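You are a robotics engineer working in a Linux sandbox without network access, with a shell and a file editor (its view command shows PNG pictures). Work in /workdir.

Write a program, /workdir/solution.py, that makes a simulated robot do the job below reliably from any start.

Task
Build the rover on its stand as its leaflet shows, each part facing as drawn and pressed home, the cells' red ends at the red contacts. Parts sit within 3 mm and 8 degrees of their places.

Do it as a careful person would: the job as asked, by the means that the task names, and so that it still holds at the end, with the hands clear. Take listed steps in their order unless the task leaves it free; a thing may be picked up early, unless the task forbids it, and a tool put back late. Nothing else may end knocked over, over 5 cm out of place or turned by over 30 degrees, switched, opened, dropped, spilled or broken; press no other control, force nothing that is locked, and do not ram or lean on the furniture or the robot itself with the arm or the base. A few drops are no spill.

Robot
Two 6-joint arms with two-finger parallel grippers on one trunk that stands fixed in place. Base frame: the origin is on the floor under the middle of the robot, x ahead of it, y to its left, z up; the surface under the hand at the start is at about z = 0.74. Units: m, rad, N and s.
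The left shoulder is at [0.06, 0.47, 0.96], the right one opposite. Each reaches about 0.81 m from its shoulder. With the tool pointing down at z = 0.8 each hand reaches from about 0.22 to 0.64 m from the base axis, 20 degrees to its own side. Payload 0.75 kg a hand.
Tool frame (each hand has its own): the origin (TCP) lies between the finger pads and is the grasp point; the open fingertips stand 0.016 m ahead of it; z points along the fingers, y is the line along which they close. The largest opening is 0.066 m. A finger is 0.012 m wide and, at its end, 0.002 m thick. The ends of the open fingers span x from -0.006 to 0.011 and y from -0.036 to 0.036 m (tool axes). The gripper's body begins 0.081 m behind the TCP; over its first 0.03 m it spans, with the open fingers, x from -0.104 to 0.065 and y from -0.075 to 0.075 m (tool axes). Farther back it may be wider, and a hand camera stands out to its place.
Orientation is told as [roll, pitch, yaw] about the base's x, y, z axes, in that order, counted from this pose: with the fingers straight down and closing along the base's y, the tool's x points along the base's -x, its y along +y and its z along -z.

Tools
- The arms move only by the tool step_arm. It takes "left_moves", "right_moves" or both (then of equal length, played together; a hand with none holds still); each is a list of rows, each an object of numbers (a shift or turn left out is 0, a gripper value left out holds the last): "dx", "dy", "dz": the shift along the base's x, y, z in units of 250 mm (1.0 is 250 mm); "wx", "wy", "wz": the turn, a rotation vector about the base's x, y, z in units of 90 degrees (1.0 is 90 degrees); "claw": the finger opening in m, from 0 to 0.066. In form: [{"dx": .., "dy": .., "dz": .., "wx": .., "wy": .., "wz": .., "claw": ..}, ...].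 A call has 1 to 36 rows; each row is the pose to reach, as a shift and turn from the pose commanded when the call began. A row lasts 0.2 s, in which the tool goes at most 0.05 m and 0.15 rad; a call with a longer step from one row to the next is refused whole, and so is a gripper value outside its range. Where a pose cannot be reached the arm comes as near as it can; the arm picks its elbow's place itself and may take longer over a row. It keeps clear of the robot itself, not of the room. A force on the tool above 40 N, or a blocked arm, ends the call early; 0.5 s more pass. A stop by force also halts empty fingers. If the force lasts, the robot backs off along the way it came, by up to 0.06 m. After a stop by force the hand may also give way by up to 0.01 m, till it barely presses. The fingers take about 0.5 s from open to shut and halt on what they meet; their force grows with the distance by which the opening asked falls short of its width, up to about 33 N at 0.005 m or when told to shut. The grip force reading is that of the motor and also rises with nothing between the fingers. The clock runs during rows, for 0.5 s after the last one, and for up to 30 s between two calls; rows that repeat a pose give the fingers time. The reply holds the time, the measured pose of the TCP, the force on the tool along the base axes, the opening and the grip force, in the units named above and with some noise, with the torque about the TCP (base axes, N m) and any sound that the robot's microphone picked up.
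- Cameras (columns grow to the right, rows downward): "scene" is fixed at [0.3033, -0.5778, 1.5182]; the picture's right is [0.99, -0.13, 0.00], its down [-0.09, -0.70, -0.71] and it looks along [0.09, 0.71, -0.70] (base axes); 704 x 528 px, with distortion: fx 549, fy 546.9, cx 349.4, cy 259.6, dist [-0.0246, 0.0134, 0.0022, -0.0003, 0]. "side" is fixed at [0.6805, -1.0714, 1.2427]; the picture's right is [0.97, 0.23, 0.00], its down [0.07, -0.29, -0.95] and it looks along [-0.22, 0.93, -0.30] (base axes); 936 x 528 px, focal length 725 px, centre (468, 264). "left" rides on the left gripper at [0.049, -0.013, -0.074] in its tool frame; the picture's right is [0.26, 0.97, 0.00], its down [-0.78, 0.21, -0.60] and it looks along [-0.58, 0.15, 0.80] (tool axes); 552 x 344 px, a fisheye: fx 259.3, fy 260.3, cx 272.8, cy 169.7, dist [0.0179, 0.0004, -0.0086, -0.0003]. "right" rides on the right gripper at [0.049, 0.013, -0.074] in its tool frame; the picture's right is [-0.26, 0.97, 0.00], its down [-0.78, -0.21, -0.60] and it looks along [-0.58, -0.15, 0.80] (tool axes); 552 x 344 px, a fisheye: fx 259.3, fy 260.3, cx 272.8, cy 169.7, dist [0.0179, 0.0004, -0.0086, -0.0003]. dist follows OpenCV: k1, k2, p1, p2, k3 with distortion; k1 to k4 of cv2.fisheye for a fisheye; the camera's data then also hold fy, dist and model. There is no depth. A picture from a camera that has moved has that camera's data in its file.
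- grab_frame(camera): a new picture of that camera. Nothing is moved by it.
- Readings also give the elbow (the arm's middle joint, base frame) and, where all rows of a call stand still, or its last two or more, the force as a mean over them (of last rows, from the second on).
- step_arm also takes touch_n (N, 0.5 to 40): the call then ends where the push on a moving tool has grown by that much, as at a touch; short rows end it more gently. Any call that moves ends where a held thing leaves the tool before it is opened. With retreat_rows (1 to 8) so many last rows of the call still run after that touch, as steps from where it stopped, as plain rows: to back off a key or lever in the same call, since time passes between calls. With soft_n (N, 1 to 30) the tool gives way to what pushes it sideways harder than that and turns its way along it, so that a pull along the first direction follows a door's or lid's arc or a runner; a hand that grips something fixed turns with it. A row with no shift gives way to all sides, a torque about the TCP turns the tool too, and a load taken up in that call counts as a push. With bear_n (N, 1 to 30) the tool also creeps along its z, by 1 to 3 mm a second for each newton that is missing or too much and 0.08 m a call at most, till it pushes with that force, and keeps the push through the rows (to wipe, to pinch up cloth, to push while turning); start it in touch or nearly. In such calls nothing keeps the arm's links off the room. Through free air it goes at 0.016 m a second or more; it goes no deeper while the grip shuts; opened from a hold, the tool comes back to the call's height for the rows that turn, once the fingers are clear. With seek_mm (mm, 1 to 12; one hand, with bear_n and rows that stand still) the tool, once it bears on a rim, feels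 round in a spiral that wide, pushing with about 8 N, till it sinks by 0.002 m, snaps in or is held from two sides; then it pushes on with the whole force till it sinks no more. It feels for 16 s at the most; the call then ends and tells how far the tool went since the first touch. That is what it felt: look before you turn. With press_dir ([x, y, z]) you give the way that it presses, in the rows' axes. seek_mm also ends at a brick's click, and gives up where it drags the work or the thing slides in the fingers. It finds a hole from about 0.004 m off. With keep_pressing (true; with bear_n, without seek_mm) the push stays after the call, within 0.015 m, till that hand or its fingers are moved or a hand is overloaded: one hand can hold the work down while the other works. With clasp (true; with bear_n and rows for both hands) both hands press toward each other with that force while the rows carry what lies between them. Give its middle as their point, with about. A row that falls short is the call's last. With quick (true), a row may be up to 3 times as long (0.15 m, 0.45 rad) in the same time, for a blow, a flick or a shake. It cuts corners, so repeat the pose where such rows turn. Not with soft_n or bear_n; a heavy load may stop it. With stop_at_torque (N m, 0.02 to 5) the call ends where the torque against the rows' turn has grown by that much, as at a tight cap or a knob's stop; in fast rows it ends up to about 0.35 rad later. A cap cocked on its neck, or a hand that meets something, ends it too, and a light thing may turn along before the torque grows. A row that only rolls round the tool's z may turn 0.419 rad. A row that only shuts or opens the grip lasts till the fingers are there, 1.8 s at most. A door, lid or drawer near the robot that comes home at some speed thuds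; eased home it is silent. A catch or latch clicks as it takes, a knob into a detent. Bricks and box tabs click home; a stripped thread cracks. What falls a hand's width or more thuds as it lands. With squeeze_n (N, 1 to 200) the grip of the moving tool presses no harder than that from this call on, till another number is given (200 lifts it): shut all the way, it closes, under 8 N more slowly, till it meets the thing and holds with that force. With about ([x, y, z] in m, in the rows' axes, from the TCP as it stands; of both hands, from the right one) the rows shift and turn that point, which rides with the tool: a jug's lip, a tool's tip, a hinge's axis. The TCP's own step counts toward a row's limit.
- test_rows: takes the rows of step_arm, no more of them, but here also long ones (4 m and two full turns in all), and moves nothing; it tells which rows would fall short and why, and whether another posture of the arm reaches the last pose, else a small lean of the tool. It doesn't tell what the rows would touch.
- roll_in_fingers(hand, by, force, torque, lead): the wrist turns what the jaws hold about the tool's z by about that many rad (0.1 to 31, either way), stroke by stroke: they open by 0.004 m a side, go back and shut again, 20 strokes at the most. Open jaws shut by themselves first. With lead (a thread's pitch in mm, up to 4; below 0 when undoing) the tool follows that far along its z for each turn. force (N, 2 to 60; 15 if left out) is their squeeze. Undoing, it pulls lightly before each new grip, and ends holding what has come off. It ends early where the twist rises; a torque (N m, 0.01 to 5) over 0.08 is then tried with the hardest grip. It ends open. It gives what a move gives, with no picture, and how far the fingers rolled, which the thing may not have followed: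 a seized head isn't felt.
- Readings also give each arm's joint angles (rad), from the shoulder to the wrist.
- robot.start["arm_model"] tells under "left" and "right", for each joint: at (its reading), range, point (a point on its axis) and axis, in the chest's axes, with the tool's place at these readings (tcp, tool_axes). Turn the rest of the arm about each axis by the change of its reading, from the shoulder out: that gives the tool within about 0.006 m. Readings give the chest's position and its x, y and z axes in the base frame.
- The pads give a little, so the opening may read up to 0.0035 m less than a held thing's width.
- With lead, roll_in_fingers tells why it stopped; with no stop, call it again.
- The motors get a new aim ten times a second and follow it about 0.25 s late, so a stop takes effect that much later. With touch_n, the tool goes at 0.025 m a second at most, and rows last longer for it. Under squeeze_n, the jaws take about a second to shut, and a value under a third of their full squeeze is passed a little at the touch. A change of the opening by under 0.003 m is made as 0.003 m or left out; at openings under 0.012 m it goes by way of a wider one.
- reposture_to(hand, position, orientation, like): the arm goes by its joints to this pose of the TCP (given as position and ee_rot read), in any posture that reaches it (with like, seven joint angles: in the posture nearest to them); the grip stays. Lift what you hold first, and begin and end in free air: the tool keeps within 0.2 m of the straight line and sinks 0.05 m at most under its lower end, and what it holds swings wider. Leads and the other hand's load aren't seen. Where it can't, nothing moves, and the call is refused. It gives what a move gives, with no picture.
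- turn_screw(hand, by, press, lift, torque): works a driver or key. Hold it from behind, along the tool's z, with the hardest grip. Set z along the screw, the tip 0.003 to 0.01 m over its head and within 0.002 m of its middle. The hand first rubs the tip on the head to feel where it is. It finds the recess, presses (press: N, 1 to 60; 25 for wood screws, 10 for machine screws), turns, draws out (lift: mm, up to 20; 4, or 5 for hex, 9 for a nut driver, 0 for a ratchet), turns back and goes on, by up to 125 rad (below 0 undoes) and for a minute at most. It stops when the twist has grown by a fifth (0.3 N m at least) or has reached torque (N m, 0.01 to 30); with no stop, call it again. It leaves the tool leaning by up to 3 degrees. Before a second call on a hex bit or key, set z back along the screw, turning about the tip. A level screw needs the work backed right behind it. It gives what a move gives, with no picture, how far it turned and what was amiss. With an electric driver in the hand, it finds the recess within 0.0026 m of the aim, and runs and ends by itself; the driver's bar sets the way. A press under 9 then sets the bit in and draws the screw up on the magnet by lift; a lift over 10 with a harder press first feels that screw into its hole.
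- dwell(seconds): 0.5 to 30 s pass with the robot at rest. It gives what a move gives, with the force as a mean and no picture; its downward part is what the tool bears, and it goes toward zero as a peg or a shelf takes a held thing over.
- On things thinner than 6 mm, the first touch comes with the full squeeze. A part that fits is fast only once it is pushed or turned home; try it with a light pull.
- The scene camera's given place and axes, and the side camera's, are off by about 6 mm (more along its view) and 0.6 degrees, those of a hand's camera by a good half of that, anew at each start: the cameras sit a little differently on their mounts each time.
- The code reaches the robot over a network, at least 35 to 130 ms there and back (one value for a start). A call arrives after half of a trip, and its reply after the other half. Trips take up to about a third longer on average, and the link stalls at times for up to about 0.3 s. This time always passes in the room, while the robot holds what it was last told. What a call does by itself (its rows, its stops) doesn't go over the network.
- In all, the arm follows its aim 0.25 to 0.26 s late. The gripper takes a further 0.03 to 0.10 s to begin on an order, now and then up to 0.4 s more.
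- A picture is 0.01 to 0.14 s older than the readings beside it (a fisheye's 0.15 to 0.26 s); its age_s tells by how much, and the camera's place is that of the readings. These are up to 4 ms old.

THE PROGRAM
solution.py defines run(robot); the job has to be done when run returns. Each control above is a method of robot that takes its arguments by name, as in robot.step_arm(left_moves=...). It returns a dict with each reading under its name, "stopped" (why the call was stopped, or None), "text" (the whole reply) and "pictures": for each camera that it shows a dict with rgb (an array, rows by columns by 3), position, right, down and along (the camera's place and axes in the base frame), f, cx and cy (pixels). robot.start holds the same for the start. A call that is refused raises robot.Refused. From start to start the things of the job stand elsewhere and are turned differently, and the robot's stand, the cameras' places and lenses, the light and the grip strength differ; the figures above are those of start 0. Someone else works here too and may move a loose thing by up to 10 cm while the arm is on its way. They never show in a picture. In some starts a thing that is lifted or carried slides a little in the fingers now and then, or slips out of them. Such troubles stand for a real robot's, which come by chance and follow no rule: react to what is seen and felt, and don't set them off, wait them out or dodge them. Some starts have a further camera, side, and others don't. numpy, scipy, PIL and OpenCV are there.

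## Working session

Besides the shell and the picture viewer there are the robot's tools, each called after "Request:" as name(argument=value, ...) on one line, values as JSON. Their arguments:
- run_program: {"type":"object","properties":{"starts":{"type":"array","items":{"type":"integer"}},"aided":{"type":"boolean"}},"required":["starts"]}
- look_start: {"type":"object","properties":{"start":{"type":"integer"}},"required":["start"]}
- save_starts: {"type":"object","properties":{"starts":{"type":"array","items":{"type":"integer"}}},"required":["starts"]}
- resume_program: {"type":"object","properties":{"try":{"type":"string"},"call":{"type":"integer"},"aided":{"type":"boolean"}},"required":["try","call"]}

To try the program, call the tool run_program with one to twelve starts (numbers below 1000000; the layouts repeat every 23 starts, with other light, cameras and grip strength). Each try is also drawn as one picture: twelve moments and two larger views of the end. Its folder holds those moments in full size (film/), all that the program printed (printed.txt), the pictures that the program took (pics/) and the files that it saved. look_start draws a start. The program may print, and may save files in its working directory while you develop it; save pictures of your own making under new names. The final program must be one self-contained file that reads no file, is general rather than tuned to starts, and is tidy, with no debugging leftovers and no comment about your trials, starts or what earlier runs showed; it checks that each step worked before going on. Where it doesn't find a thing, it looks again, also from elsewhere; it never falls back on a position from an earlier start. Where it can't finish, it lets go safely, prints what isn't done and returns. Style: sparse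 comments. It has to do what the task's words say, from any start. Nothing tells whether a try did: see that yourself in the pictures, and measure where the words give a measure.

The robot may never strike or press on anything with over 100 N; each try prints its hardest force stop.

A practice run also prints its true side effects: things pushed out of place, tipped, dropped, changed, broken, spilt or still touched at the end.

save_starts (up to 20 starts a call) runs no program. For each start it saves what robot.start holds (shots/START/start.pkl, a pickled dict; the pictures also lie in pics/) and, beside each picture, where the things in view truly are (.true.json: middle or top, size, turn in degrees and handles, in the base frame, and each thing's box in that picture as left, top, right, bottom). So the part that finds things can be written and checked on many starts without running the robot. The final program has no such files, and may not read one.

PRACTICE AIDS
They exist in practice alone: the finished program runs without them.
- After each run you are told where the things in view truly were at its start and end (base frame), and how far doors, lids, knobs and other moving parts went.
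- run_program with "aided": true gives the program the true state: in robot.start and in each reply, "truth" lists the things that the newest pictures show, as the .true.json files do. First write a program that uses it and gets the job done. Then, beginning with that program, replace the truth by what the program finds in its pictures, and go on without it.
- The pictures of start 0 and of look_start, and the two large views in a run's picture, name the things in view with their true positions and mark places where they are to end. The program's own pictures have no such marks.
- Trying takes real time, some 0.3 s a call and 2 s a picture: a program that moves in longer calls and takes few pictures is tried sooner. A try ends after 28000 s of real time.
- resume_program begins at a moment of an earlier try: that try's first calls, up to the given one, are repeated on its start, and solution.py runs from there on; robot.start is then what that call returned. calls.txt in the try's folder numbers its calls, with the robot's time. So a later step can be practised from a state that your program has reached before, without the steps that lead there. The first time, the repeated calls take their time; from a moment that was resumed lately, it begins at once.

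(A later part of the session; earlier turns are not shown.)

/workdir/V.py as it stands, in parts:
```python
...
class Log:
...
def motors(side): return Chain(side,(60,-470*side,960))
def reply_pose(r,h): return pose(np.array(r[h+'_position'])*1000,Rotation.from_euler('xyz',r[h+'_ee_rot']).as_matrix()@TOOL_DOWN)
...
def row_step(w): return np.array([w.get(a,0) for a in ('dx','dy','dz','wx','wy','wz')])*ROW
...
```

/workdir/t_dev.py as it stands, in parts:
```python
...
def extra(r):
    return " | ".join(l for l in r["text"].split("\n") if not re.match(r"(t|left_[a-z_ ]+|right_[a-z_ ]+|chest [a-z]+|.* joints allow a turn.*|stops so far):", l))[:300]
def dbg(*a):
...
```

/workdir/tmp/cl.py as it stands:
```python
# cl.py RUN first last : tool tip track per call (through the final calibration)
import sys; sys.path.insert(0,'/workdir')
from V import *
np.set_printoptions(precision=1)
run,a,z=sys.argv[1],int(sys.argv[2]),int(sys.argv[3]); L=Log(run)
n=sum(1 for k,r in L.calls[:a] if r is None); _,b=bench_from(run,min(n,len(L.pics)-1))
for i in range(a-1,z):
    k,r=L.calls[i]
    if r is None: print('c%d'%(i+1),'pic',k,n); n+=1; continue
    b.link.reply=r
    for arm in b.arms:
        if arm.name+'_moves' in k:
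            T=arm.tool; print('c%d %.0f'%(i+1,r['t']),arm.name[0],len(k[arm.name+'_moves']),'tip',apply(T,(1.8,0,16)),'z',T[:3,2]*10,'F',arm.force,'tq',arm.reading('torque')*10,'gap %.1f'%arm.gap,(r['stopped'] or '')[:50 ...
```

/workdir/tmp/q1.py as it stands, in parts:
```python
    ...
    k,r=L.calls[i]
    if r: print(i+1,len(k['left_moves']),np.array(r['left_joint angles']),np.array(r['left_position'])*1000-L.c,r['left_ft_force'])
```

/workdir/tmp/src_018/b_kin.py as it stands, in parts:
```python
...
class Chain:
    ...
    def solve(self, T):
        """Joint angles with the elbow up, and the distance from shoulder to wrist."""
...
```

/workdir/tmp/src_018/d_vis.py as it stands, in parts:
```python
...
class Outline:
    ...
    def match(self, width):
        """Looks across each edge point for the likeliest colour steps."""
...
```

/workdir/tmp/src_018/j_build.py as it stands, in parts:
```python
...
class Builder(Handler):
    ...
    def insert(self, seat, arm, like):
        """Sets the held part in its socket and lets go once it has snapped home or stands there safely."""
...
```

```bash
cd /workdir && for s in 1 2 3 9 12 13 17 22; do echo == $s; grep -E " fuse" runs/018_start$s/dbg.txt | sed -E 's/ +/ /g; s/c[0-9]+ //; s/ fuse//; s/sunk.*//' | grep -E "pick|next|!!|peck|after|unsn|pressed" | cut -c1-80 | tr '\n' ';' | fold -w 4000; echo; done; awk '$1>200 && $1<223' runs/018_start9/steps.txt | cut -c1-150; python tmp/cl.py 018_start9 118 129 | cut -c1-120
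```

```text
== 1
 354 p57 pick left cost 10.6 (0, 0) 20.0 [-1. 0. 0.] [ 3.6 -0. 10. ] ; 366 p59 next left [('finish', inf), ('hand_over', 8.5)]; 394 p62 next right [('finish', 0.7)]; 418 p67 peck 0; 445 p70 after True 2 0.85 [-0.1 -0.7 -0.7] 1.2 w [5.5 5.7] rss 569;
== 2
 258 p48 pick left cost 12.5 (0, 0) 20.0 [-1. 0. 0.] [ 3.6 -0. 10. ] ; 283 p50 next left [('finish', inf), ('hand_over', 10.7)]; 319 p53 next right [('finish', inf)]; 351 p56 pick right cost 11.2 (0, 0) 20.0 [-1. 0. 0.] [ 3.6 -0. 10. ] ; 367 p58 next right [('finish', inf), ('hand_over', 8.8)]; 393 p61 next left [('finish', 1.3)]; 398 p62 !! the has slipped out; 415 p67 pick left cost 9.9 (0, 0) 19.0 [-0.5 0. 0.9] [ 0. 0. 10.] ; 439 p69 next left [('finish', inf), ('set_down', 26.0)]; 460 p72 pick left cost 17.4 (0, 0) 19.0 [-1. 0. 0.] [ 3.6 0. 15. ] ; 479 p74 next left [('finish', inf), ('set_down', 17.0)]; 512 p77 pick right cost 10.6 (0, 0) 20.0 [-1. 0. 0.] [ 3.6 -0. 10. ] ; 531 p79 next right [('finish', inf), ('hand_over', 8.6)]; 569 p82 next left [('finish', 1.1)]; 583 p85 peck 0; 605 p88 after True 2 0.97 [-0.7 0.5 0.8] 4.3 w [3.9 6.3] rss 540;
== 3
 480 p67 pick right cost 17.4 (0, 0) 19.0 [-1. 0. 0.] [ 3.6 0. 15. ] ; 500 p69 next right [('finish', inf), ('set_down', 19.7)]; 525 p72 pick left cost 12.6 (0, 0) 19.0 [-1. 0. 0.] [ 3.6 -0. 10. ] ; 540 p74 next left [('finish', inf), ('hand_over', 11.6)]; 569 p77 next right [('finish', 0.4)]; 583 p82 peck 0; 610 p85 after True 2 0.73 [-0.7 -0.2 -0.1] 2.4 w [5.7 5.2] rss 478;
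== 9
 479 p64 !! the can't be reached; 486 p66 pick right cost 26.5 (0, 0) 20.0 [-1. -0.3 0. ] [ 3.5 0.9 10. ] ; 503 p68 next right [('finish', inf), ('set_down', 16.3)]; 539 p71 pick left cost 10.4 (0, 0) 20.0 [-1. 0. 0.] [ 3.6 -0. 10. ] ; 556 p73 next left [('finish', inf), ('hand_over', 8.5)]; 586 p76 next right [('finish', 0.6)]; 614 p83 peck 0; 639 p85 unsnapped [-1.9 2.9 8.2 -0.9 -1.7 0.1]; 645 p87 peck 1; 672 p89 unsnapped [ 2.5 1. 6.5 -0.7 -5.6 0.6]; 682 p93 peck 2; 707 p95 unsnapped [-1.2 1.7 6.2 0.2 -4.1 0.4]; 710 p95 !! the doesn't go in; 710 p96 next right [('finish', 3.7)]; 722 p99 peck 0; 752 p102 after True 2 0.78 [-0.4 -1.4 0.1] 1.2 w [6.1 5.9] rss 577;
== 12
 213 p39 !! the can't be reached; 221 p41 !! the can't be reached; 235 p43 pick left cost 19.1 (0, 0) 20.0 [-1. 0. 0.] [ 3.6 -0. 10. ] ; 255 p45 next left [('finish', inf), ('hand_over', 16.9), ('set_down', 15.7)]; 281 p48 pick right cost 10.3 (0, 0) 20.0 [-1. 0. 0.] [ 3.6 -0. 10. ] ; 301 p50 next right [('finish', inf), ('hand_over', 8.3)]; 329 p53 next left [('finish', 0.1)]; 340 p56 peck 0; 360 p59 after True 2 1.11 [ 0.8 0.1 -0.2] 3.0 w [5.9 6. ] rss 458;
== 13
 427 p59 pick right cost 13.1 (15, 0) 20.0 [-1. 0. 0.] [ 3.6 -0. 10. ] ; 448 p60 !! the isn't between the fingers; 454 p62 pick right cost 1.4 (0, 0) 19.0 [ 0.5 0. -0.9] [ 0. 0. 15.] ; 472 p63 !! the isn't between the fingers; 478 p65 pick right cost 10.4 (0, 0) 20.0 [ 1. -0. 0.] [-3.6 0. 10. ] ; 495 p67 next right [('finish', inf), ('hand_over', 8.6)]; 538 p70 next left [('finish', 1.2)]; 550 p73 peck 0; 576 p76 after True 2 1.06 [-0.1 0.9 -0.4] 1.0 w [5.3 6.6] rss 608;
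== 17
 216 p39 !! the can't be reached; 226 p41 !! the can't be reached; 237 p43 pick left cost 12.5 (0, 0) 19.0 [ 1. -0. 0.3] [-3.5 0. 9.1] ; 258 p45 next left [('finish', inf), ('hand_over', 12.2)]; 288 p48 next right [('finish', inf), ('hand_over', 26.0)]; 321 p51 next left [('finish', inf), ('set_down', 16.1)]; 339 p54 pick left cost 10.7 (0, 0) 20.0 [-1. 0. 0.] [ 3.6 -0. 10. ] ; 358 p56 next left [('finish', inf), ('hand_over', 9.0)]; 364 p57 !! the has slipped out; 389 p62 pick left cost 26.8 (0, 0) 19.0 [-0.9 0. -0.5] [ 2.1 -0. 16.2] ; 409 p63 !! the fingers can't get round the; 424 p65 pick right cost 26.4 (0, 0) 19.0 [ 0.9 -0. -0.5] [-2.1 0. 16.2] ; 438 p66 !! the fingers can't get round the; 445 p68 pick right cost 28.6 (15, 0) 19.0 [ 1. 0. -0.3] [-1.2 0. 15.3] ; 466 p69 !! the fingers can't get round the; 487 p71 pick left cost 27.1 (0, 0) 19.0 [-1. 0. -0.3] [ 3.5 -0. 15.9] ; 514 p73 next left [('finish', inf), ('set_down', 15.5)]; 544 p76 pick left cost 10.5 (0, 0) 20.0 [-1. 0. 0.] [ 3.6 -0. 10. ] ; 560 p78 next left [('finish', inf), ('hand_over', 8.9)]; 598 p81 next right [('finish', 1.2)]; 615 p86 peck 0; 634 p89 after True 2 0.63 [-0.4 -1.2 -0.4] 1.3 w [6. 5.7] rss 448;
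== 22
 216 p41 pick right cost 17.4 (0, 0) 19.0 [1. 0. 0.] [-3.6 0. 15. ] ; 237 p43 next right [('finish', inf), ('set_down', 17.0)]; 264 p46 pick left cost 10.6 (0, 0) 20.0 [ 1. -0. 0.] [-3.6 0. 10. ] ; 280 p48 next left [('finish', inf), ('hand_over', 8.6)]; 314 p51 next right [('finish', 0.5)]; 330 p56 peck 0; 352 p59 after True 2 1.06 [ 1. -0.5 -0.4] 2.8 w [5.7 6.7] rss 435;
 201 c114 left left 31.2 aside [-0.2  3.   0. ] turn [1.5 1.9 0.2] push -0.5 F [ 0.4  0.1 -1. ] lag [-4.7  5.9  8.4  1.9 -4.4 -1.5]
 202 c115 left left 31.3 aside [-0.2  2.9  0. ] turn [1.5 1.9 0.2] push 1.3 F [0.6 0.2 0.8] lag [ -4.6  39.  -58.9   2.   29.   -5.8]
 203 c116 left left 31.2 aside [-0.3  2.9  0. ] turn [1.5 1.9 0.2] push 0.0 F [-0.2  0.7 -0.5] lag [ -4.7  49.2 -79.2   2.4  40.1  -7.6]
 204 c117 left left 31.1 aside [-0.3  2.9  0. ] turn [1.5 1.9 0.2] push 0.7 F [-0.2  0.6  0.2] lag [  -4.8   65.8 -112.7    2.7   57.5  -10.4]
 205 c118 left left 15.7 aside [ 2.7 -0.2  0. ] turn [0.4 0.9 0.4] push -1.4 F [ 2.  -3.6 -1.9] lag [  -4.8  103.  -236.4   -0.1  119.2  -17.2]
 206 c119 left left 14.3 aside [ 3.2 -1.5  0. ] turn [0.3 0.8 0.6] push -1.0 F [ 2.9 -4.4 -1.5] lag [  -4.7  139.5 -313.4    2.   158.3  -19.1]
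 207 c120 left left 14.5 aside [ 4.5 -1.8  0. ] turn [0.3 0.6 0.6] push -0.3 F [ 4.1 -5.3 -0.8] lag [  -5.9  164.8 -361.2    0.7  180.3  -22.7]
 208 c121 left left 14.9 aside [ 4.8 -2.2  0. ] turn [0.4 0.7 0.7] push -0.7 F [ 3.9 -5.3 -1.2] lag [  -6.6  200.4 -430.2    1.5  218.3  -26. ]
 209 c122 left left 15.2 aside [ 5.  -2.7  0. ] turn [0.5 0.7 0.6] push -0.7 F [ 0.3 -1.6 -1.2] lag [  -6.9  227.3 -481.9    1.4  245.9  -30. ]
 210 c123 left left 19.3 aside [ 5.1 -4.5  0. ] turn [0.5 0.7 0.2] push -1.3 F [-0.2  2.2 -1.8] lag [  -6.4  260.1 -532.5    3.1  264.2  -39.1]
 211 c124 left left 15.7 aside [ 5.9 -5.8  0. ] turn [0.4 0.6 0.3] push 1.2 F [ 5.2 -6.5  0.7] lag [  -6.7  287.9 -598.7    4.5  301.5  -42.7]
 212 c125 left left 15.8 aside [ 6.9 -7.   0. ] turn [0.4 0.5 0.2] push 1.8 F [ 4.4 -6.   1.3] lag [  -6.9  315.5 -652.     4.1  326.7  -48. ]
 213 c126 left left 15.7 aside [ 7.4 -7.8  0. ] turn [0.5 0.6 0.2] push 1.3 F [ 4.8 -6.4  0.8] lag [  -7.1  344.4 -708.9    4.9  357.6  -52.5]
 214 c127 left left 15.4 aside [ 8.6 -9.7  0. ] turn [0.6 0.6 0.3] push 1.0 F [ 3.5 -5.2  0.5] lag [  -7.1  383.9 -787.     5.7  399.4  -56.3]
 215 c128 left left 15.2 aside [  9.5 -11.2   0. ] turn [0.6 0.5 0.4] push 1.4 F [ 5.4 -7.1  0.9] lag [  -6.7  411.6 -841.4    5.   426.1  -59.1]
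 216 c129 left left 15.2 aside [  9.8 -12.3   0. ] turn [0.8 0.7 0.4] push 2.2 F [ 5.2 -4.9  1.7] lag [  -6.2  443.2 -903.4    6.3  462.2  -63.6]
 217 c130 left left 15.4 aside [  9.9 -13.6   0. ] turn [1.  0.5 0.1] push 0.3 F [  7.5 -10.1  -0.2] lag [  -3.9  467.  -948.4    3.1  485.3  -67.7]
 218 c131 left left 15.5 aside [  9.8 -14.3   0. ] turn [1.3 0.6 0.3] push 0.3 F [  8.  -10.8  -0.2] lag [   -2.4   497.5 -1007.6     2.1   523.    -6
 219 c132 left left 15.7 aside [  9.9 -14.9   0. ] turn [1.7 0.9 0.3] push -1.4 F [ 11.7 -14.5  -1.9] lag [   -1.3   527.6 -1066.      2.1   561.3   -
 220 c133 left left 15.7 aside [ 10. -15.   0.] turn [2.2 1.2 0.3] push -2.7 F [ 15.  -19.7  -3.2] lag [   -0.7   557.2 -1124.      2.2   602.2   -77.
 221 c134 left left 15.9 aside [ 10.2 -15.2   0. ] turn [2.6 1.3 0.4] push -5.6 F [ 19.7 -25.5  -6.1] lag [    0.3   583.8 -1175.6     1.1   638.1   -
 222 c135 left left 16.1 aside [ 10.4 -15.3   0. ] turn [3.2 1.7 0.4] push -7.2 F [ 25.2 -31.   -7.7] lag [    0.6   615.1 -1237.      2.6   683.7   -
c118 205 l 2 tip [-12.3  -0.1  79.4] z [ 1.9 -0.  -9.8] F [ 2.  -3.6 -1.9] tq [0.4 0.4 0.1] gap 16.9 
c119 206 l 2 tip [-12.8   1.2  78. ] z [ 1.9 -0.  -9.8] F [ 2.9 -4.4 -1.5] tq [ 0.8  0.4 -0.1] gap 16.9 
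c120 207 l 2 tip [-14.1   1.5  78.1] z [ 1.8 -0.  -9.8] F [ 4.1 -5.3 -0.8] tq [0.8 0.5 0.2] gap 16.9 
c121 208 l 2 tip [-14.4   1.9  78.5] z [ 1.8 -0.  -9.8] F [ 3.9 -5.3 -1.2] tq [ 1.2  0.1 -0.1] gap 16.9 
c122 209 l 2 tip [-14.6   2.3  78.8] z [ 1.8 -0.1 -9.8] F [ 0.3 -1.6 -1.2] tq [-0.2 -0.4 -0.2] gap 16.9 
c123 210 l 2 tip [-14.7   4.2  82.9] z [ 1.8 -0.  -9.8] F [-0.2  2.2 -1.8] tq [-0.5 -0.6  0. ] gap 16.9 
c124 211 l 2 tip [-15.5   5.5  79.3] z [ 1.8 -0.  -9.8] F [ 5.2 -6.5  0.7] tq [1.2 0.2 0. ] gap 16.9 
c125 212 l 2 tip [-16.4   6.6  79.4] z [ 1.8 -0.  -9.8] F [ 4.4 -6.   1.3] tq [ 1.1  0.6 -0.1] gap 16.9 
c126 213 l 2 tip [-16.8   7.3  79.2] z [ 1.8 -0.  -9.8] F [ 4.8 -6.4  0.8] tq [ 0.8  0.5 -0.4] gap 16.9 
c127 214 l 2 tip [-18.    9.2  79. ] z [ 1.8 -0.1 -9.8] F [ 3.5 -5.2  0.5] tq [0.4 0.1 0.4] gap 16.9 
c128 215 l 2 tip [-18.9  10.7  78.8] z [ 1.8 -0.1 -9.8] F [ 5.4 -7.1  0.9] tq [0.7 0.5 0.1] gap 16.9 
c129 216 l 2 tip [-19.2  11.8  78.7] z [ 1.8 -0.1 -9.8] F [ 5.2 -4.9  1.7] tq [ 0.2 -0.4 -0.3] gap 16.9 
```

```bash
cd /workdir && cat src/b_kin.py | head -72; cat > tmp/q17.py <<'E'
import sys; sys.path.insert(0,'/workdir')
from V import *
np.set_printoptions(precision=3)
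run,a,z=sys.argv[1],int(sys.argv[2]),int(sys.argv[3]); L=Log(run); n=0
for i,(k,r) in enumerate(L.calls):
    if r is None: continue
    aims=L.D['aims'][n]; n+=1
    if a<=i+1<=z:
        for h,side in (('left',-1),('right',1)):
            if h+'_moves' in k:
                M=motors(side); P=reply_pose(r,h); print('c%d'%(i+1),h[0],len(k[h+'_moves']),'q',M.solve(P)[0],'read',np.array(r[h+'_joint angles'])[[1,3]],'aim0',aims[h=='right'][1:3],'row',(row_step(k[h+'_moves'][-1])[:3]).round(1),'reach %.1f'%M.solve(P)[1], re.sub(r'\s+',' ',' '.join(l for l in r['text'].split('\n') if not re.match(r"(t|left_[a-z_ ]+|right_[a-z_ ]+|chest [a-z]+|.* joints allow a turn.*|stops so far):",l)))[:80])
E
python tmp/q17.py 018_start9 105 121; awk '$1>165 && $1<203' runs/018_start9/dbg.txt | sed -E 's/ +/ /g' | cut -c1-130
```

```text
# ---------------------------------------------------------------- kinematics

UPPER_ARM, FOREARM, HAND_LENGTH = np.array([59.6, 0, 300.0]), 300.0, 199.7
JOINT_RANGE = np.array([(-3.05, 3.05), (-1.81, 1.22), (0.04, 3.1), (-3.05, 3.05), (-1.83, 2.2), (-3.05, 3.05)])
TOOL_DOWN = np.diag([-1.0, 1, -1])


def about(axis, angle):
    """Rotation matrices about a coordinate axis, for any array of angles."""
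    i, j = (axis + 1) % 3, (axis + 2) % 3
    R = np.zeros(np.shape(angle) + (3, 3))
    R[..., axis, axis] = 1
    R[..., i, i] = R[..., j, j] = np.cos(angle)
    R[..., j, i] = np.sin(angle)
    R[..., i, j] = -R[..., j, i]
    return R


def poses(p, R):
    T = np.zeros(np.broadcast_shapes(np.shape(p)[:-1], np.shape(R)[:-2]) + (4, 4))
    T[..., :3, :3], T[..., :3, 3], T[..., 3, 3] = R, p, 1
    return T


class Chain:
    """One arm's six joints; side is -1 for the left arm and 1 for the right one."""

    def __init__(self, side, shoulder, heading=0.0):
        self.side, self.shoulder, self.heading = side, np.array(shoulder, float), heading

    def links(self, q):
        """Frames of the upper arm, forearm, wrist and tool; elbow and wrist points."""
        q = np.moveaxis(np.asarray(q, float), -1, 0)
        upper = about(2, self.side * q[0] + self.heading) @ about(1, q[1])
        fore = upper @ about(1, q[2])
        wrist = fore @ about(2, self.side * q[3]) @ about(1, q[4])
        elbow = self.shoulder + upper @ UPPER_ARM
        return upper, fore, wrist, wrist @ about(2, self.side * q[5]), elbow, elbow + fore[..., 2] * FOREARM

    def forward(self, q):
        *_, R, _, wrist = self.links(q)
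        return poses(wrist + R[..., 2] * HAND_LENGTH, R)

    def solve(self, T):
        """Joint angles with the elbow up, and the distance from shoulder to wrist."""
        R = T[..., :3, :3]
        w = T[..., :3, 3] - R[..., 2] * HAND_LENGTH - self.shoulder
        reach, upper = np.linalg.norm(w, axis=-1), np.linalg.norm(UPPER_ARM)
        crank = np.arctan2(UPPER_ARM[0], UPPER_ARM[2])
        bend = np.arccos(np.clip((reach ** 2 - upper ** 2 - FOREARM ** 2) / (2 * upper * FOREARM), -1, 1))
        waist = np.arctan2(w[..., 1], w[..., 0])
        lift = (np.arctan2(np.hypot(w[..., 0], w[..., 1]), w[..., 2]) - crank
                - np.arctan2(FOREARM * np.sin(bend), upper + FOREARM * np.cos(bend)))
        M = np.swapaxes(about(2, waist) @ about(1, lift + bend + crank), -1, -2) @ R
        q = [self.side * (waist - self.heading), lift, bend + crank, self.side * np.arctan2(M[..., 1, 2], M[..., 0, 2]),
             np.arccos(np.clip(M[..., 2, 2], -1, 1)), self.side * np.arctan2(M[..., 2, 1], -M[..., 2, 0])]
        return np.stack(q, -1), reach

    def jacobian(self, q):
        """How the tool is nudged by each joint."""
        upper, fore, wrist, R, elbow, centre = self.links(q)
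        axes = np.array([self.side * EZ, upper[:, 1], upper[:, 1], self.side * fore[:, 2], wrist[:, 1], self.side * R[:, 2]])
        levers = centre + R[:, 2] * HAND_LENGTH - np.array([self.shoulder, self.shoulder, elbow, centre, centre, centre])
        return np.c_[np.cross(axes, levers), axes].T


def nominal_mount(side):
    along, right = unit([-0.5768, -0.1527 * side, 0.8025]), unit([-0.256 * side, 0.9667, 0])
    down = unit(np.cross(along, right))
    return pose([48.7, 12.9 * side, -73.7], np.c_[np.cross(down, along), down, along])


c107 l 2 q [ 0.958  1.094  0.489 -0.174  1.38  -0.58 ] read [1.093 0.49 ] aim0 [1.079 0.498] row [ 1.3 -0.2  1.7] reach 599.4 
c108 l 2 q [ 0.958  1.113  0.453 -0.169  1.406 -0.587] read [1.115 0.45 ] aim0 [1.094 0.46 ] row [-0.4  0.2 -0.9] reach 600.9 
c109 l 2 q [ 0.955  1.139  0.404 -0.164  1.44  -0.596] read [1.138 0.405] aim0 [1.11 0.43] row [ 0.1  0.4 -0.8] reach 602.6 
c110 l 2 q [ 0.955  1.145  0.383 -0.164  1.454 -0.598] read [1.145 0.382] aim0 [1.126 0.4  ] row [ 0.5 -0.4  2.3] reach 603.2 
c111 l 2 q [ 0.955  1.146  0.381 -0.164  1.455 -0.599] read [1.147 0.382] aim0 [1.143 0.359] row [ 0.   0.3 -0.8] reach 603.3 
c112 l 2 q [ 0.952  1.167  0.343 -0.151  1.48  -0.607] read [1.161 0.356] aim0 [1.159 0.329] row [-0.1  0.4 -0.8] reach 604.2 
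c113 l 2 q [ 0.952  1.206  0.253 -0.148  1.525 -0.607] read [1.222 0.223] aim0 [1.174 0.299] row [-0.4  0.1 -0.8] reach 605.6 
c114 l 2 q [ 0.952  1.226  0.213 -0.149  1.546 -0.612] read [1.222 0.223] aim0 [1.19  0.269] row [ 1.3 -1.6  6.9] reach 605.8 
c115 l 2 q [ 0.952  1.217  0.233 -0.149  1.537 -0.611] read [1.222 0.223] aim0 [1.21  0.207] row [0.  0.  0.1] reach 605.8 
c116 l 2 q [ 0.951  1.221  0.224 -0.149  1.541 -0.611] read [1.218 0.229] aim0 [1.232 0.163] row [-0.2  0.4 -0.2] reach 605.8 
c117 l 2 q [ 0.951  1.22   0.227 -0.149  1.539 -0.611] read [1.218 0.229] aim0 [1.247 0.133] row [-0.3  0.4 -0.2] reach 605.8 
c118 l 2 q [ 0.951  1.199  0.319 -0.146  1.494 -0.607] read [1.208 0.3  ] aim0 [1.262 0.103] row [-0.4  0.5 -0.2] reach 604.7 
c119 l 2 q [ 0.95   1.178  0.366 -0.145  1.471 -0.607] read [1.185 0.351] aim0 [1.277 0.073] row [-0.6  0.6 -0.6] reach 603.7 
c120 l 2 q [ 0.951  1.168  0.383 -0.142  1.465 -0.605] read [1.169 0.382] aim0 [1.292 0.043] row [-0.6  1.  -0.8] reach 603.2 
c121 l 2 q [ 0.951  1.148  0.422 -0.142  1.443 -0.604] read [1.152 0.414] aim0 [1.308 0.013] row [-0.3  1.  -0.6] reach 602.0 
 166 c89 p30 examine cell [1.5 1.2 0.9] [np.float64(0.8790342791890795)] (np.float64(0.7692615476399923), np.float64(0.07056251922
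 166 c89 p30 lies cell 198.3 0.4 0
 166 c89 p30 pick cell left cost 5.1 (0, -12) 18.0 [ 0.3 0. -1. ] [-0.9 -0. 12.5] sunk 0.7 
 180 c98 p31 closed cell [-0.1 -0.5] gap 16.9 of 18.0 32.8
 181 c100 p32 grip cell 1.45 gap 16.9 [-1. -0.1 -0.4 0.5 4.7 -1.1] 
 181 c100 p32 next cell left [('finish', 0.4)]
 185 c102 p33 grip cell 1.18 gap 16.9 [ 0.4 0.1 0.2 -1.7 -3.3 0.5] 
 192 c104 p33 eyes 276.7566181364783 100.52868713501643
 192 c106 p35 watch cell 0.94 gap 16.9 [ 0.6 -0.2 -0.6 -3.8 -1.3 0.1] 
 192 c106 p35 peck cell 0
```

```bash
cd /workdir; wc -l src/*.py t_dev.py; cat src/e_arm.py
```

```text
   262 src/a_geom.py
    21 src/a_zcolours.py
    72 src/b_kin.py
   178 src/c_models.py
   377 src/d_vis.py
   318 src/e_arm.py
   299 src/f_bench.py
   197 src/g_parts.py
   191 src/h_search.py
   267 src/i_plan.py
   478 src/j_build.py
    66 t_dev.py
  2726 total


# ---------------------------------------------------------------- arms

# Per joint: rad per N m of weight and of push, and the lag that friction causes without a load.
SAG = np.array([0, 2.6, 2.4, 10, 7, 15]) / 1000
GIVE = np.array([12, 3.4, 2.7, 11, 7, 20]) / 1000
PLAY = np.array([1.2, 3.5, 3, 2.3, 3.3, 2.5]) / 1000
BIG = np.array([False, True, True, False, False, False])
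PEDESTAL = np.array([170.0, 830.0])


def gravity_torque(chain, q):
    upper, fore, _, R, elbow, wrist = chain.links(q)
    J, tcp, torque = chain.jacobian(q), wrist + R[:, 2] * HAND_LENGTH, np.zeros(6)
    for mass, at, joints in ((0.8, chain.shoulder + upper @ (20, 0, 206), 2), (0.75, elbow + fore[:, 2] * 190, 3),
                             (0.12, wrist + R[:, 2] * 45, 5), (0.6, tcp + R @ (-24, 0, -90), 6)):
        weight = -9.81e-3 * mass * EZ
        torque[:joints] += (np.r_[weight, np.cross(at - tcp, weight)] @ J)[:joints]
    return torque


class Calibration:
    """Where the fingers truly are at given joint readings, learnt from pictures of the chassis."""

    LOCAL = np.array([0.04, 0.06, 0.06, 0.15, 0.15, 0.2]) * DEG
    SPAN = np.array([0.25, 0.25, 0.3, 0.5, 0.5, 0.7])
    PROBES = RANDOM.uniform((-0.4, 0.6, 0.45, -1.3, 0.5, -3), (1.2, 1.2, 1.3, 1.3, 1.9, 3), (50, 6))

    def __init__(self, chain):
        self.chain, self.offsets, self.drift, self.sightings = chain, np.zeros(6), np.zeros((16, 3)), []

    def features(self, q):
        """The nudges that each source of error, at its usual size, gives the tool."""
        q = q + self.offsets
        upper, fore, _, R, _, wrist = self.chain.links(q)
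        J, torque, nothing = self.chain.jacobian(q), gravity_torque(self.chain, q), np.zeros((3, 2))
        reach = wrist + R[:, 2] * HAND_LENGTH - self.chain.shoulder
        return np.hstack([
            J * np.array([1, 1.5, 2, 3, 3, 3]) * DEG,
            np.r_[np.diag([12.0, 12, 3]), np.zeros((3, 3))],
            np.array([np.r_[np.cross(e, reach), e] for e in (EX, EY)]).T * 0.3 * DEG,
            np.r_[np.c_[upper[:, 2], fore[:, 2]], nothing] * 2,
            np.r_[R, np.zeros((3, 3))] * 2,
            np.r_[nothing, R[:, :2]] * 0.5 * DEG,
            (J * torque)[:, 1:] * np.array([0.2, 0.5, 2, 2, 5]) * DEG,
            (J * np.tanh(torque / (1, 1, 1, 0.05, 0.05, 0.01)))[:, 3:] * 0.5 * DEG]), J * self.LOCAL

    def kinship(self, a, b):
        return np.exp(-0.5 * (((a[:, None] - b) / self.SPAN) ** 2).sum(2)).repeat(6, 0).repeat(6, 1)

    def add(self, q, T, info):
        self.sightings = self.sightings[:12] + self.sightings[12:][-70:] + [(q, T, info)]
        self.qs = np.array([q for q, _, _ in self.sightings])
        for again in (True, False):
            F, local = (np.vstack(x) for x in zip(*map(self.features, self.qs)))
            covariance = F @ F.T + local @ local.T * self.kinship(self.qs, self.qs)
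            errors = []
            for k, (q, T, info) in enumerate(self.sightings):
                rows = slice(6 * k, 6 * k + 6)
                covariance[rows, rows] += (np.linalg.inv(info + belief(50, 20)) + np.linalg.inv(belief(0.2, 0.08))
                                           + 0.3 * local[rows] @ local[rows].T)
                errors.append(between(self.chain.forward(q + self.offsets), T) + self.chain.jacobian(q + self.offsets) @ self.offsets)
            self.F, self.local, self.inverse = F, local, np.linalg.inv(covariance)
            self.weights = self.inverse @ np.concatenate(errors)
            if again:
                self.offsets = (F.T @ self.weights)[:6] * np.array([1, 1.5, 2, 3, 3, 3]) * DEG
        Ts = np.array([self.predict(q)[0] for q in self.PROBES])
        wrists = (self.chain.forward(self.PROBES + self.offsets) - Ts)[:, :3] @ (0, 0, -HAND_LENGTH, 1)
        self.drift = np.linalg.lstsq(Ts.reshape(-1, 16), wrists, rcond=None)[0]

    def rough(self, Ts):
        """The chain's joint angles for many tool poses, and the distance from shoulder to wrist."""
        return self.chain.solve(poses(Ts[..., :3, 3] + Ts.reshape(*Ts.shape[:-2], 16) @ self.drift, Ts[..., :3, :3]))

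    def predict(self, q):
        """The tool's pose and its covariance."""
        T, (F, local) = self.chain.forward(q + self.offsets), self.features(q)
        covariance = F @ F.T + 1.3 * local @ local.T
        if not self.sightings:
            return T, covariance
        shared = F @ self.F.T + local @ self.local.T * self.kinship(q[None], self.qs)
        step = shared @ self.weights - self.chain.jacobian(q + self.offsets) @ self.offsets
        return nudged(T, step), covariance - shared @ self.inverse @ shared.T


class Trouble(Exception):
    """A step didn't work."""


class Link:
    """The robot and its latest readings."""

    def __init__(self, robot):
        self.robot, self.reply, self.snaps = robot, robot.start, 0

    def listen(self, reply):
        self.snaps += any(line.startswith("heard") and "snap" in line for line in reply.get("text", "").splitlines())
        return reply

    def step(self, **arguments):
        self.reply = self.listen(self.robot.step_arm(**arguments))
        return self.reply

    def picture(self, camera):
        return Picture(self.listen(self.robot.grab_frame(camera=camera))["pictures"][camera])


class Arm:
    """q is the joint readings, aim the joint angles last commanded, tool the fingers' true pose."""

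    def __init__(self, link, name):
        self.link, self.name, self.side = link, name, -1 if name == "left" else 1
        start = link.reply
        shoulder = np.array(start["chest position"]) + np.array(start["arm_model"][name]["point"][1]) @ np.array(start["chest axes"])
        self.motors = Chain(self.side, shoulder * 1000)
        self.mount = nominal_mount(self.side)
        self.aim, self.idle, self.drag = self.q - self.sag(self.q), self.force, self.torques
        self.grey, self.load, self.shunned = None, None, []
        self.home = self.motors.solve(pose((300, -480 * self.side, 1010), TOOL_DOWN))[0]
        self.set_origin(pose())

    def set_origin(self, T):
        self.chain = Chain(self.side, apply(inv(T), self.motors.shoulder), -rotvec(T)[2])
        self.calibration = Calibration(self.chain)

    def reading(self, name):
        return np.array(self.link.reply[f"{self.name}_{name}"])

    @property
    def q(self):
        R = Rotation.from_euler("xyz", self.reading("ee_rot")).as_matrix() @ TOOL_DOWN
        return self.motors.solve(pose(self.reading("position") * 1000, R))[0]

    @property
    def gap(self):
        return float(self.reading("finger_gap")) * 1000

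    @property
    def force(self):
        return self.reading("ft_force")

    @property
    def torques(self):
        """What the motors give beyond the arm's weight."""
        J = self.motors.jacobian(self.q)
        return -(self.force @ J[:3] / 1000 + self.reading("torque") @ J[3:])

    @property
    def tool(self):
        return self.calibration.predict(self.q)[0]

    @property
    def lag(self):
        return self.aim + self.sag(self.q) - self.q

    def sag(self, q):
        return SAG * gravity_torque(self.motors, q)

    def play(self, q):
        return PLAY + 0.58 * BIG * np.abs(self.sag(q))

    def tare(self):
        """Takes the present readings for friction alone."""
        self.idle, self.drag = self.force, self.torques

    def push(self, way):
        return (self.idle - self.force) @ way

    def joints(self, T):
        q = self.calibration.rough(T)[0] - self.calibration.offsets
        for _ in range(3):
            J = self.chain.jacobian(q + self.calibration.offsets)
            q = q + np.clip(np.linalg.solve(J, between(self.calibration.predict(q)[0], T)), -0.1, 0.1)
        return q

    def jacobian(self, point):
        return lever(self.tool[:3, :3] @ point) @ self.chain.jacobian(self.q + self.calibration.offsets)

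    def pedestal_room(self, q):
        """Room between the hand and the robot's own stand, as the robot reckons it."""
        Ts, (centres, radii, _) = self.motors.forward(q), hand_spheres(self.side)
        outside = centres[radii > 20] @ np.swapaxes(Ts[..., :3:2, :3], -1, -2) + Ts[..., None, :3:2, 3] - PEDESTAL
        return (length(outside.clip(0)) - radii[radii > 20]).min(-1)

    def strain(self, Ts):
        """Rough joint readings for many tool poses, and how awkward each is; inf where out of reach."""
        true, reach = self.calibration.rough(Ts)
        q = true - self.calibration.offsets
        room = np.minimum(q - JOINT_RANGE[:, 0], JOINT_RANGE[:, 1] - q)
        room[..., 2] = np.minimum(room[..., 2], np.minimum(q[..., 2], true[..., 2]) - 0.46)
        room[..., 3] -= 0.5
        room[..., 4] = np.minimum(room[..., 4], q[..., 4] - 0.2)
        cost = (np.maximum(1 - room / (0.2, 0.1, 0.4, 0.6, 0.3, 0.3), 0) ** 2).sum(-1)
        ok = (room.min(-1) > 0.04) & (reach > 280)
        ok[ok] = self.pedestal_room(q[ok]) > 18
        return q, np.where(ok, cost, np.inf)

    def limb(self, q):
        """Spheres along the forearm."""
        *_, elbow, wrist = self.chain.links(q + self.calibration.offsets)
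        return elbow[..., None, :] + (wrist - elbow)[..., None, :] * np.linspace(0, 0.8, 5)[:, None], np.full(5, 50.0)

    # ------------------------------------------------------------ free moves

    def send(self, aims, claw=None, **options):
        """Commands joint angles row by row; False if that was cut short."""
        while len(aims):
            count = 20 if len(aims) > 22 else len(aims)
            start, rows = self.motors.forward(self.aim), []
            for aim in self.motors.forward(aims[:count]):
                step = between(start, aim) / (250, 250, 250, np.pi / 2, np.pi / 2, np.pi / 2)
                rows.append(dict(zip(("dx", "dy", "dz", "wx", "wy", "wz"), step.tolist())))
                if claw is not None:
                    rows[-1]["claw"] = float(np.clip(claw, 0, 66)) / 1000
            reply = self.link.step(**{f"{self.name}_moves": rows}, **options)
            if reply["stopped"] or "out of reach" in reply["text"]:
                self.aim = self.q
                return False
            self.aim, aims = aims[count - 1], aims[count:]
        return True

    def grip(self, claw, squeeze=200):
        self.send([self.aim] * 3, claw, squeeze_n=squeeze)

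    def spaced(self, path, pace):
        """Joint angles for the rows along a path, eased at both ends."""
        fine = np.vstack([np.linspace(a, b, int(np.abs(b - a).max() / 0.02) + 2) for a, b in zip(path, path[1:])])
        Ts = self.motors.forward(fine)
        turn = np.linalg.norm(np.diff(Ts[:, :3, :3], axis=0), axis=(1, 2)) / np.sqrt(2)
        shift = np.linalg.norm(np.diff(Ts[:, :3, 3], axis=0), axis=1)
        way = np.r_[0, np.cumsum(np.max([shift / 45, turn / 0.14, np.abs(np.diff(fine, axis=0)).max(1) / 0.2], 0) / pace + 1e-9)]
        n = int(np.ceil(way[-1] + (1 if way[-1] > 1 else 0)))
        strides = np.r_[0.5, np.ones(n - 2), 0.5] if n > 1 else np.ones(1)
        marks = np.cumsum(strides) / strides.sum() * way[-1]
        return np.stack([np.interp(marks, way, column) for column in fine.T], 1)

    def follow(self, path, pace=1.0, claw=None):
        """Runs through joint waypoints, allowing for sag and friction; False if that was cut short."""
        begin = anchor = self.q
        aims, sense = [self.aim], np.clip(self.lag / self.play(begin), -1, 1)
        for q in self.spaced([begin, *path], pace):
            moved = np.abs(q - anchor) > 0.001
            sense, anchor = np.where(moved, np.sign(q - anchor), sense), np.where(moved, q, anchor)
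            aim = q - self.sag(q) + sense * self.play(q)
            pieces = int(max(np.array(apart(*self.motors.forward([aims[-1], aim]))) / (47, 0.143))) + 1
            aims += list(np.linspace(aims[-1], aim, pieces + 1)[1:])
        if not self.send(aims[1:] + aims[-1:], claw):
            return False
        # A lag that friction can't explain means that the command isn't where it was thought to be.
        play, lag = self.play(self.q), self.lag
        likely = lag - 0.3 * (lag - sense * play) * (sense * (self.q - begin) > 0.05)
        self.aim = self.aim + np.clip(likely, -play - 0.006, play + 0.006) - lag
        self.tare()
        return True

    def glide(self, T, pace=0.5, claw=None):
        """Goes to a tool pose in a straight line."""
        now = self.tool
        step = between(now, T)
        count = int(np.linalg.norm(step[:3]) / 20) + 1
        return self.follow([self.joints(nudged(now, step * k / count)) for k in range(1, count + 1)], pace, claw)

    # ------------------------------------------------------------ fine moves

    def turns(self, step, point, free):
        """Changes of the free joints that come nearest to nudging a point of the tool by a step."""
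        weights, change = np.array([1, 1, 1, 30, 30, 30.0]), np.zeros(6)
        change[free] = np.linalg.lstsq(weights[:, None] * self.jacobian(point)[:, free], weights * step, rcond=None)[0]
        return change

    def shift(self, step, point):
        """Nudges a point of the tool; the big joints stick when they turn back, so they are spared small turns."""
        change, lag = self.turns(step, point, PLAY > 0), self.lag
        change = self.turns(step, point, ~(BIG & (change * lag < 0) & (np.abs(change) < 0.004)))
        change *= min(1, 0.03 / (np.abs(change).max() + 1e-9))
        sense = np.sign(change) * (np.abs(change) > 0.001)
        self.inch(change + sense * np.maximum(0.7 * self.play(self.q) - sense * lag, 0))

    def inch(self, *changes):
        if not self.send([self.aim + change for change in changes + changes[-1:]]):
            raise Trouble("the arm was stopped")

    def creep(self, T, point, way, short=0.0):
        """Steers a point of the tool along a way to its place at pose T, or to a touch; gives the distance left.

        Where it would get within the distance short of that place while off its line, it first corrects that."""
        before, stride, waited = np.inf, 0, 0
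        for _ in range(40):
            error = between(self.tool @ pose(point), T @ pose(point))
            left = error[:3] @ way
            aside = error[:3] - left * way
            stalled = before - left < 0.35 * stride and stride > 1
            if 1.2 < before - left < np.inf and left > short + 1:
                self.tare()
            dbg_step(self, left, aside, error[3:], way)
            if left < 0.5 or self.push(way) > (3.5 if stalled else 10):
                break
            stride = min(left, np.clip(left - short - 1, 2, 4))
            if left - stride < short < left - 0.3 and length(aside) > 0.7 and waited < 4:
                stride, waited = 0.3, waited + 1
            before = left
            self.shift(np.r_[(0.8 if left > short - 1.5 else 0.3) * aside + stride * way, 0.6 * error[3:]], point)
        return left

    def bear(self, force, point, way, rub=0.0, aside=0.0):
        """Sets the motors to push along a way, and a little aside; a force of the size rub circles round that push."""
        J, across = self.jacobian(point)[:3] / 1000, swing(EZ, way)[:, :2].T
        change = GIVE * ((force * way + aside) @ J + (force > 0) * BIG * self.drag - self.torques)
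        ramp = np.linspace(0, 1, 3 + int(np.abs(change).max() / 0.04))[1:, None]
        angles = np.arange(12 if rub else 0) * 40 * DEG + RANDOM.uniform(0, 7)
        self.inch(*ramp * change, *change + GIVE * (rub * np.c_[np.cos(angles), np.sin(angles)] @ across @ J), change)

    def ease(self, point, way):
        for _ in range(3):
            if self.push(way) < 2.5:
                break
            self.bear(0, point, way)
```

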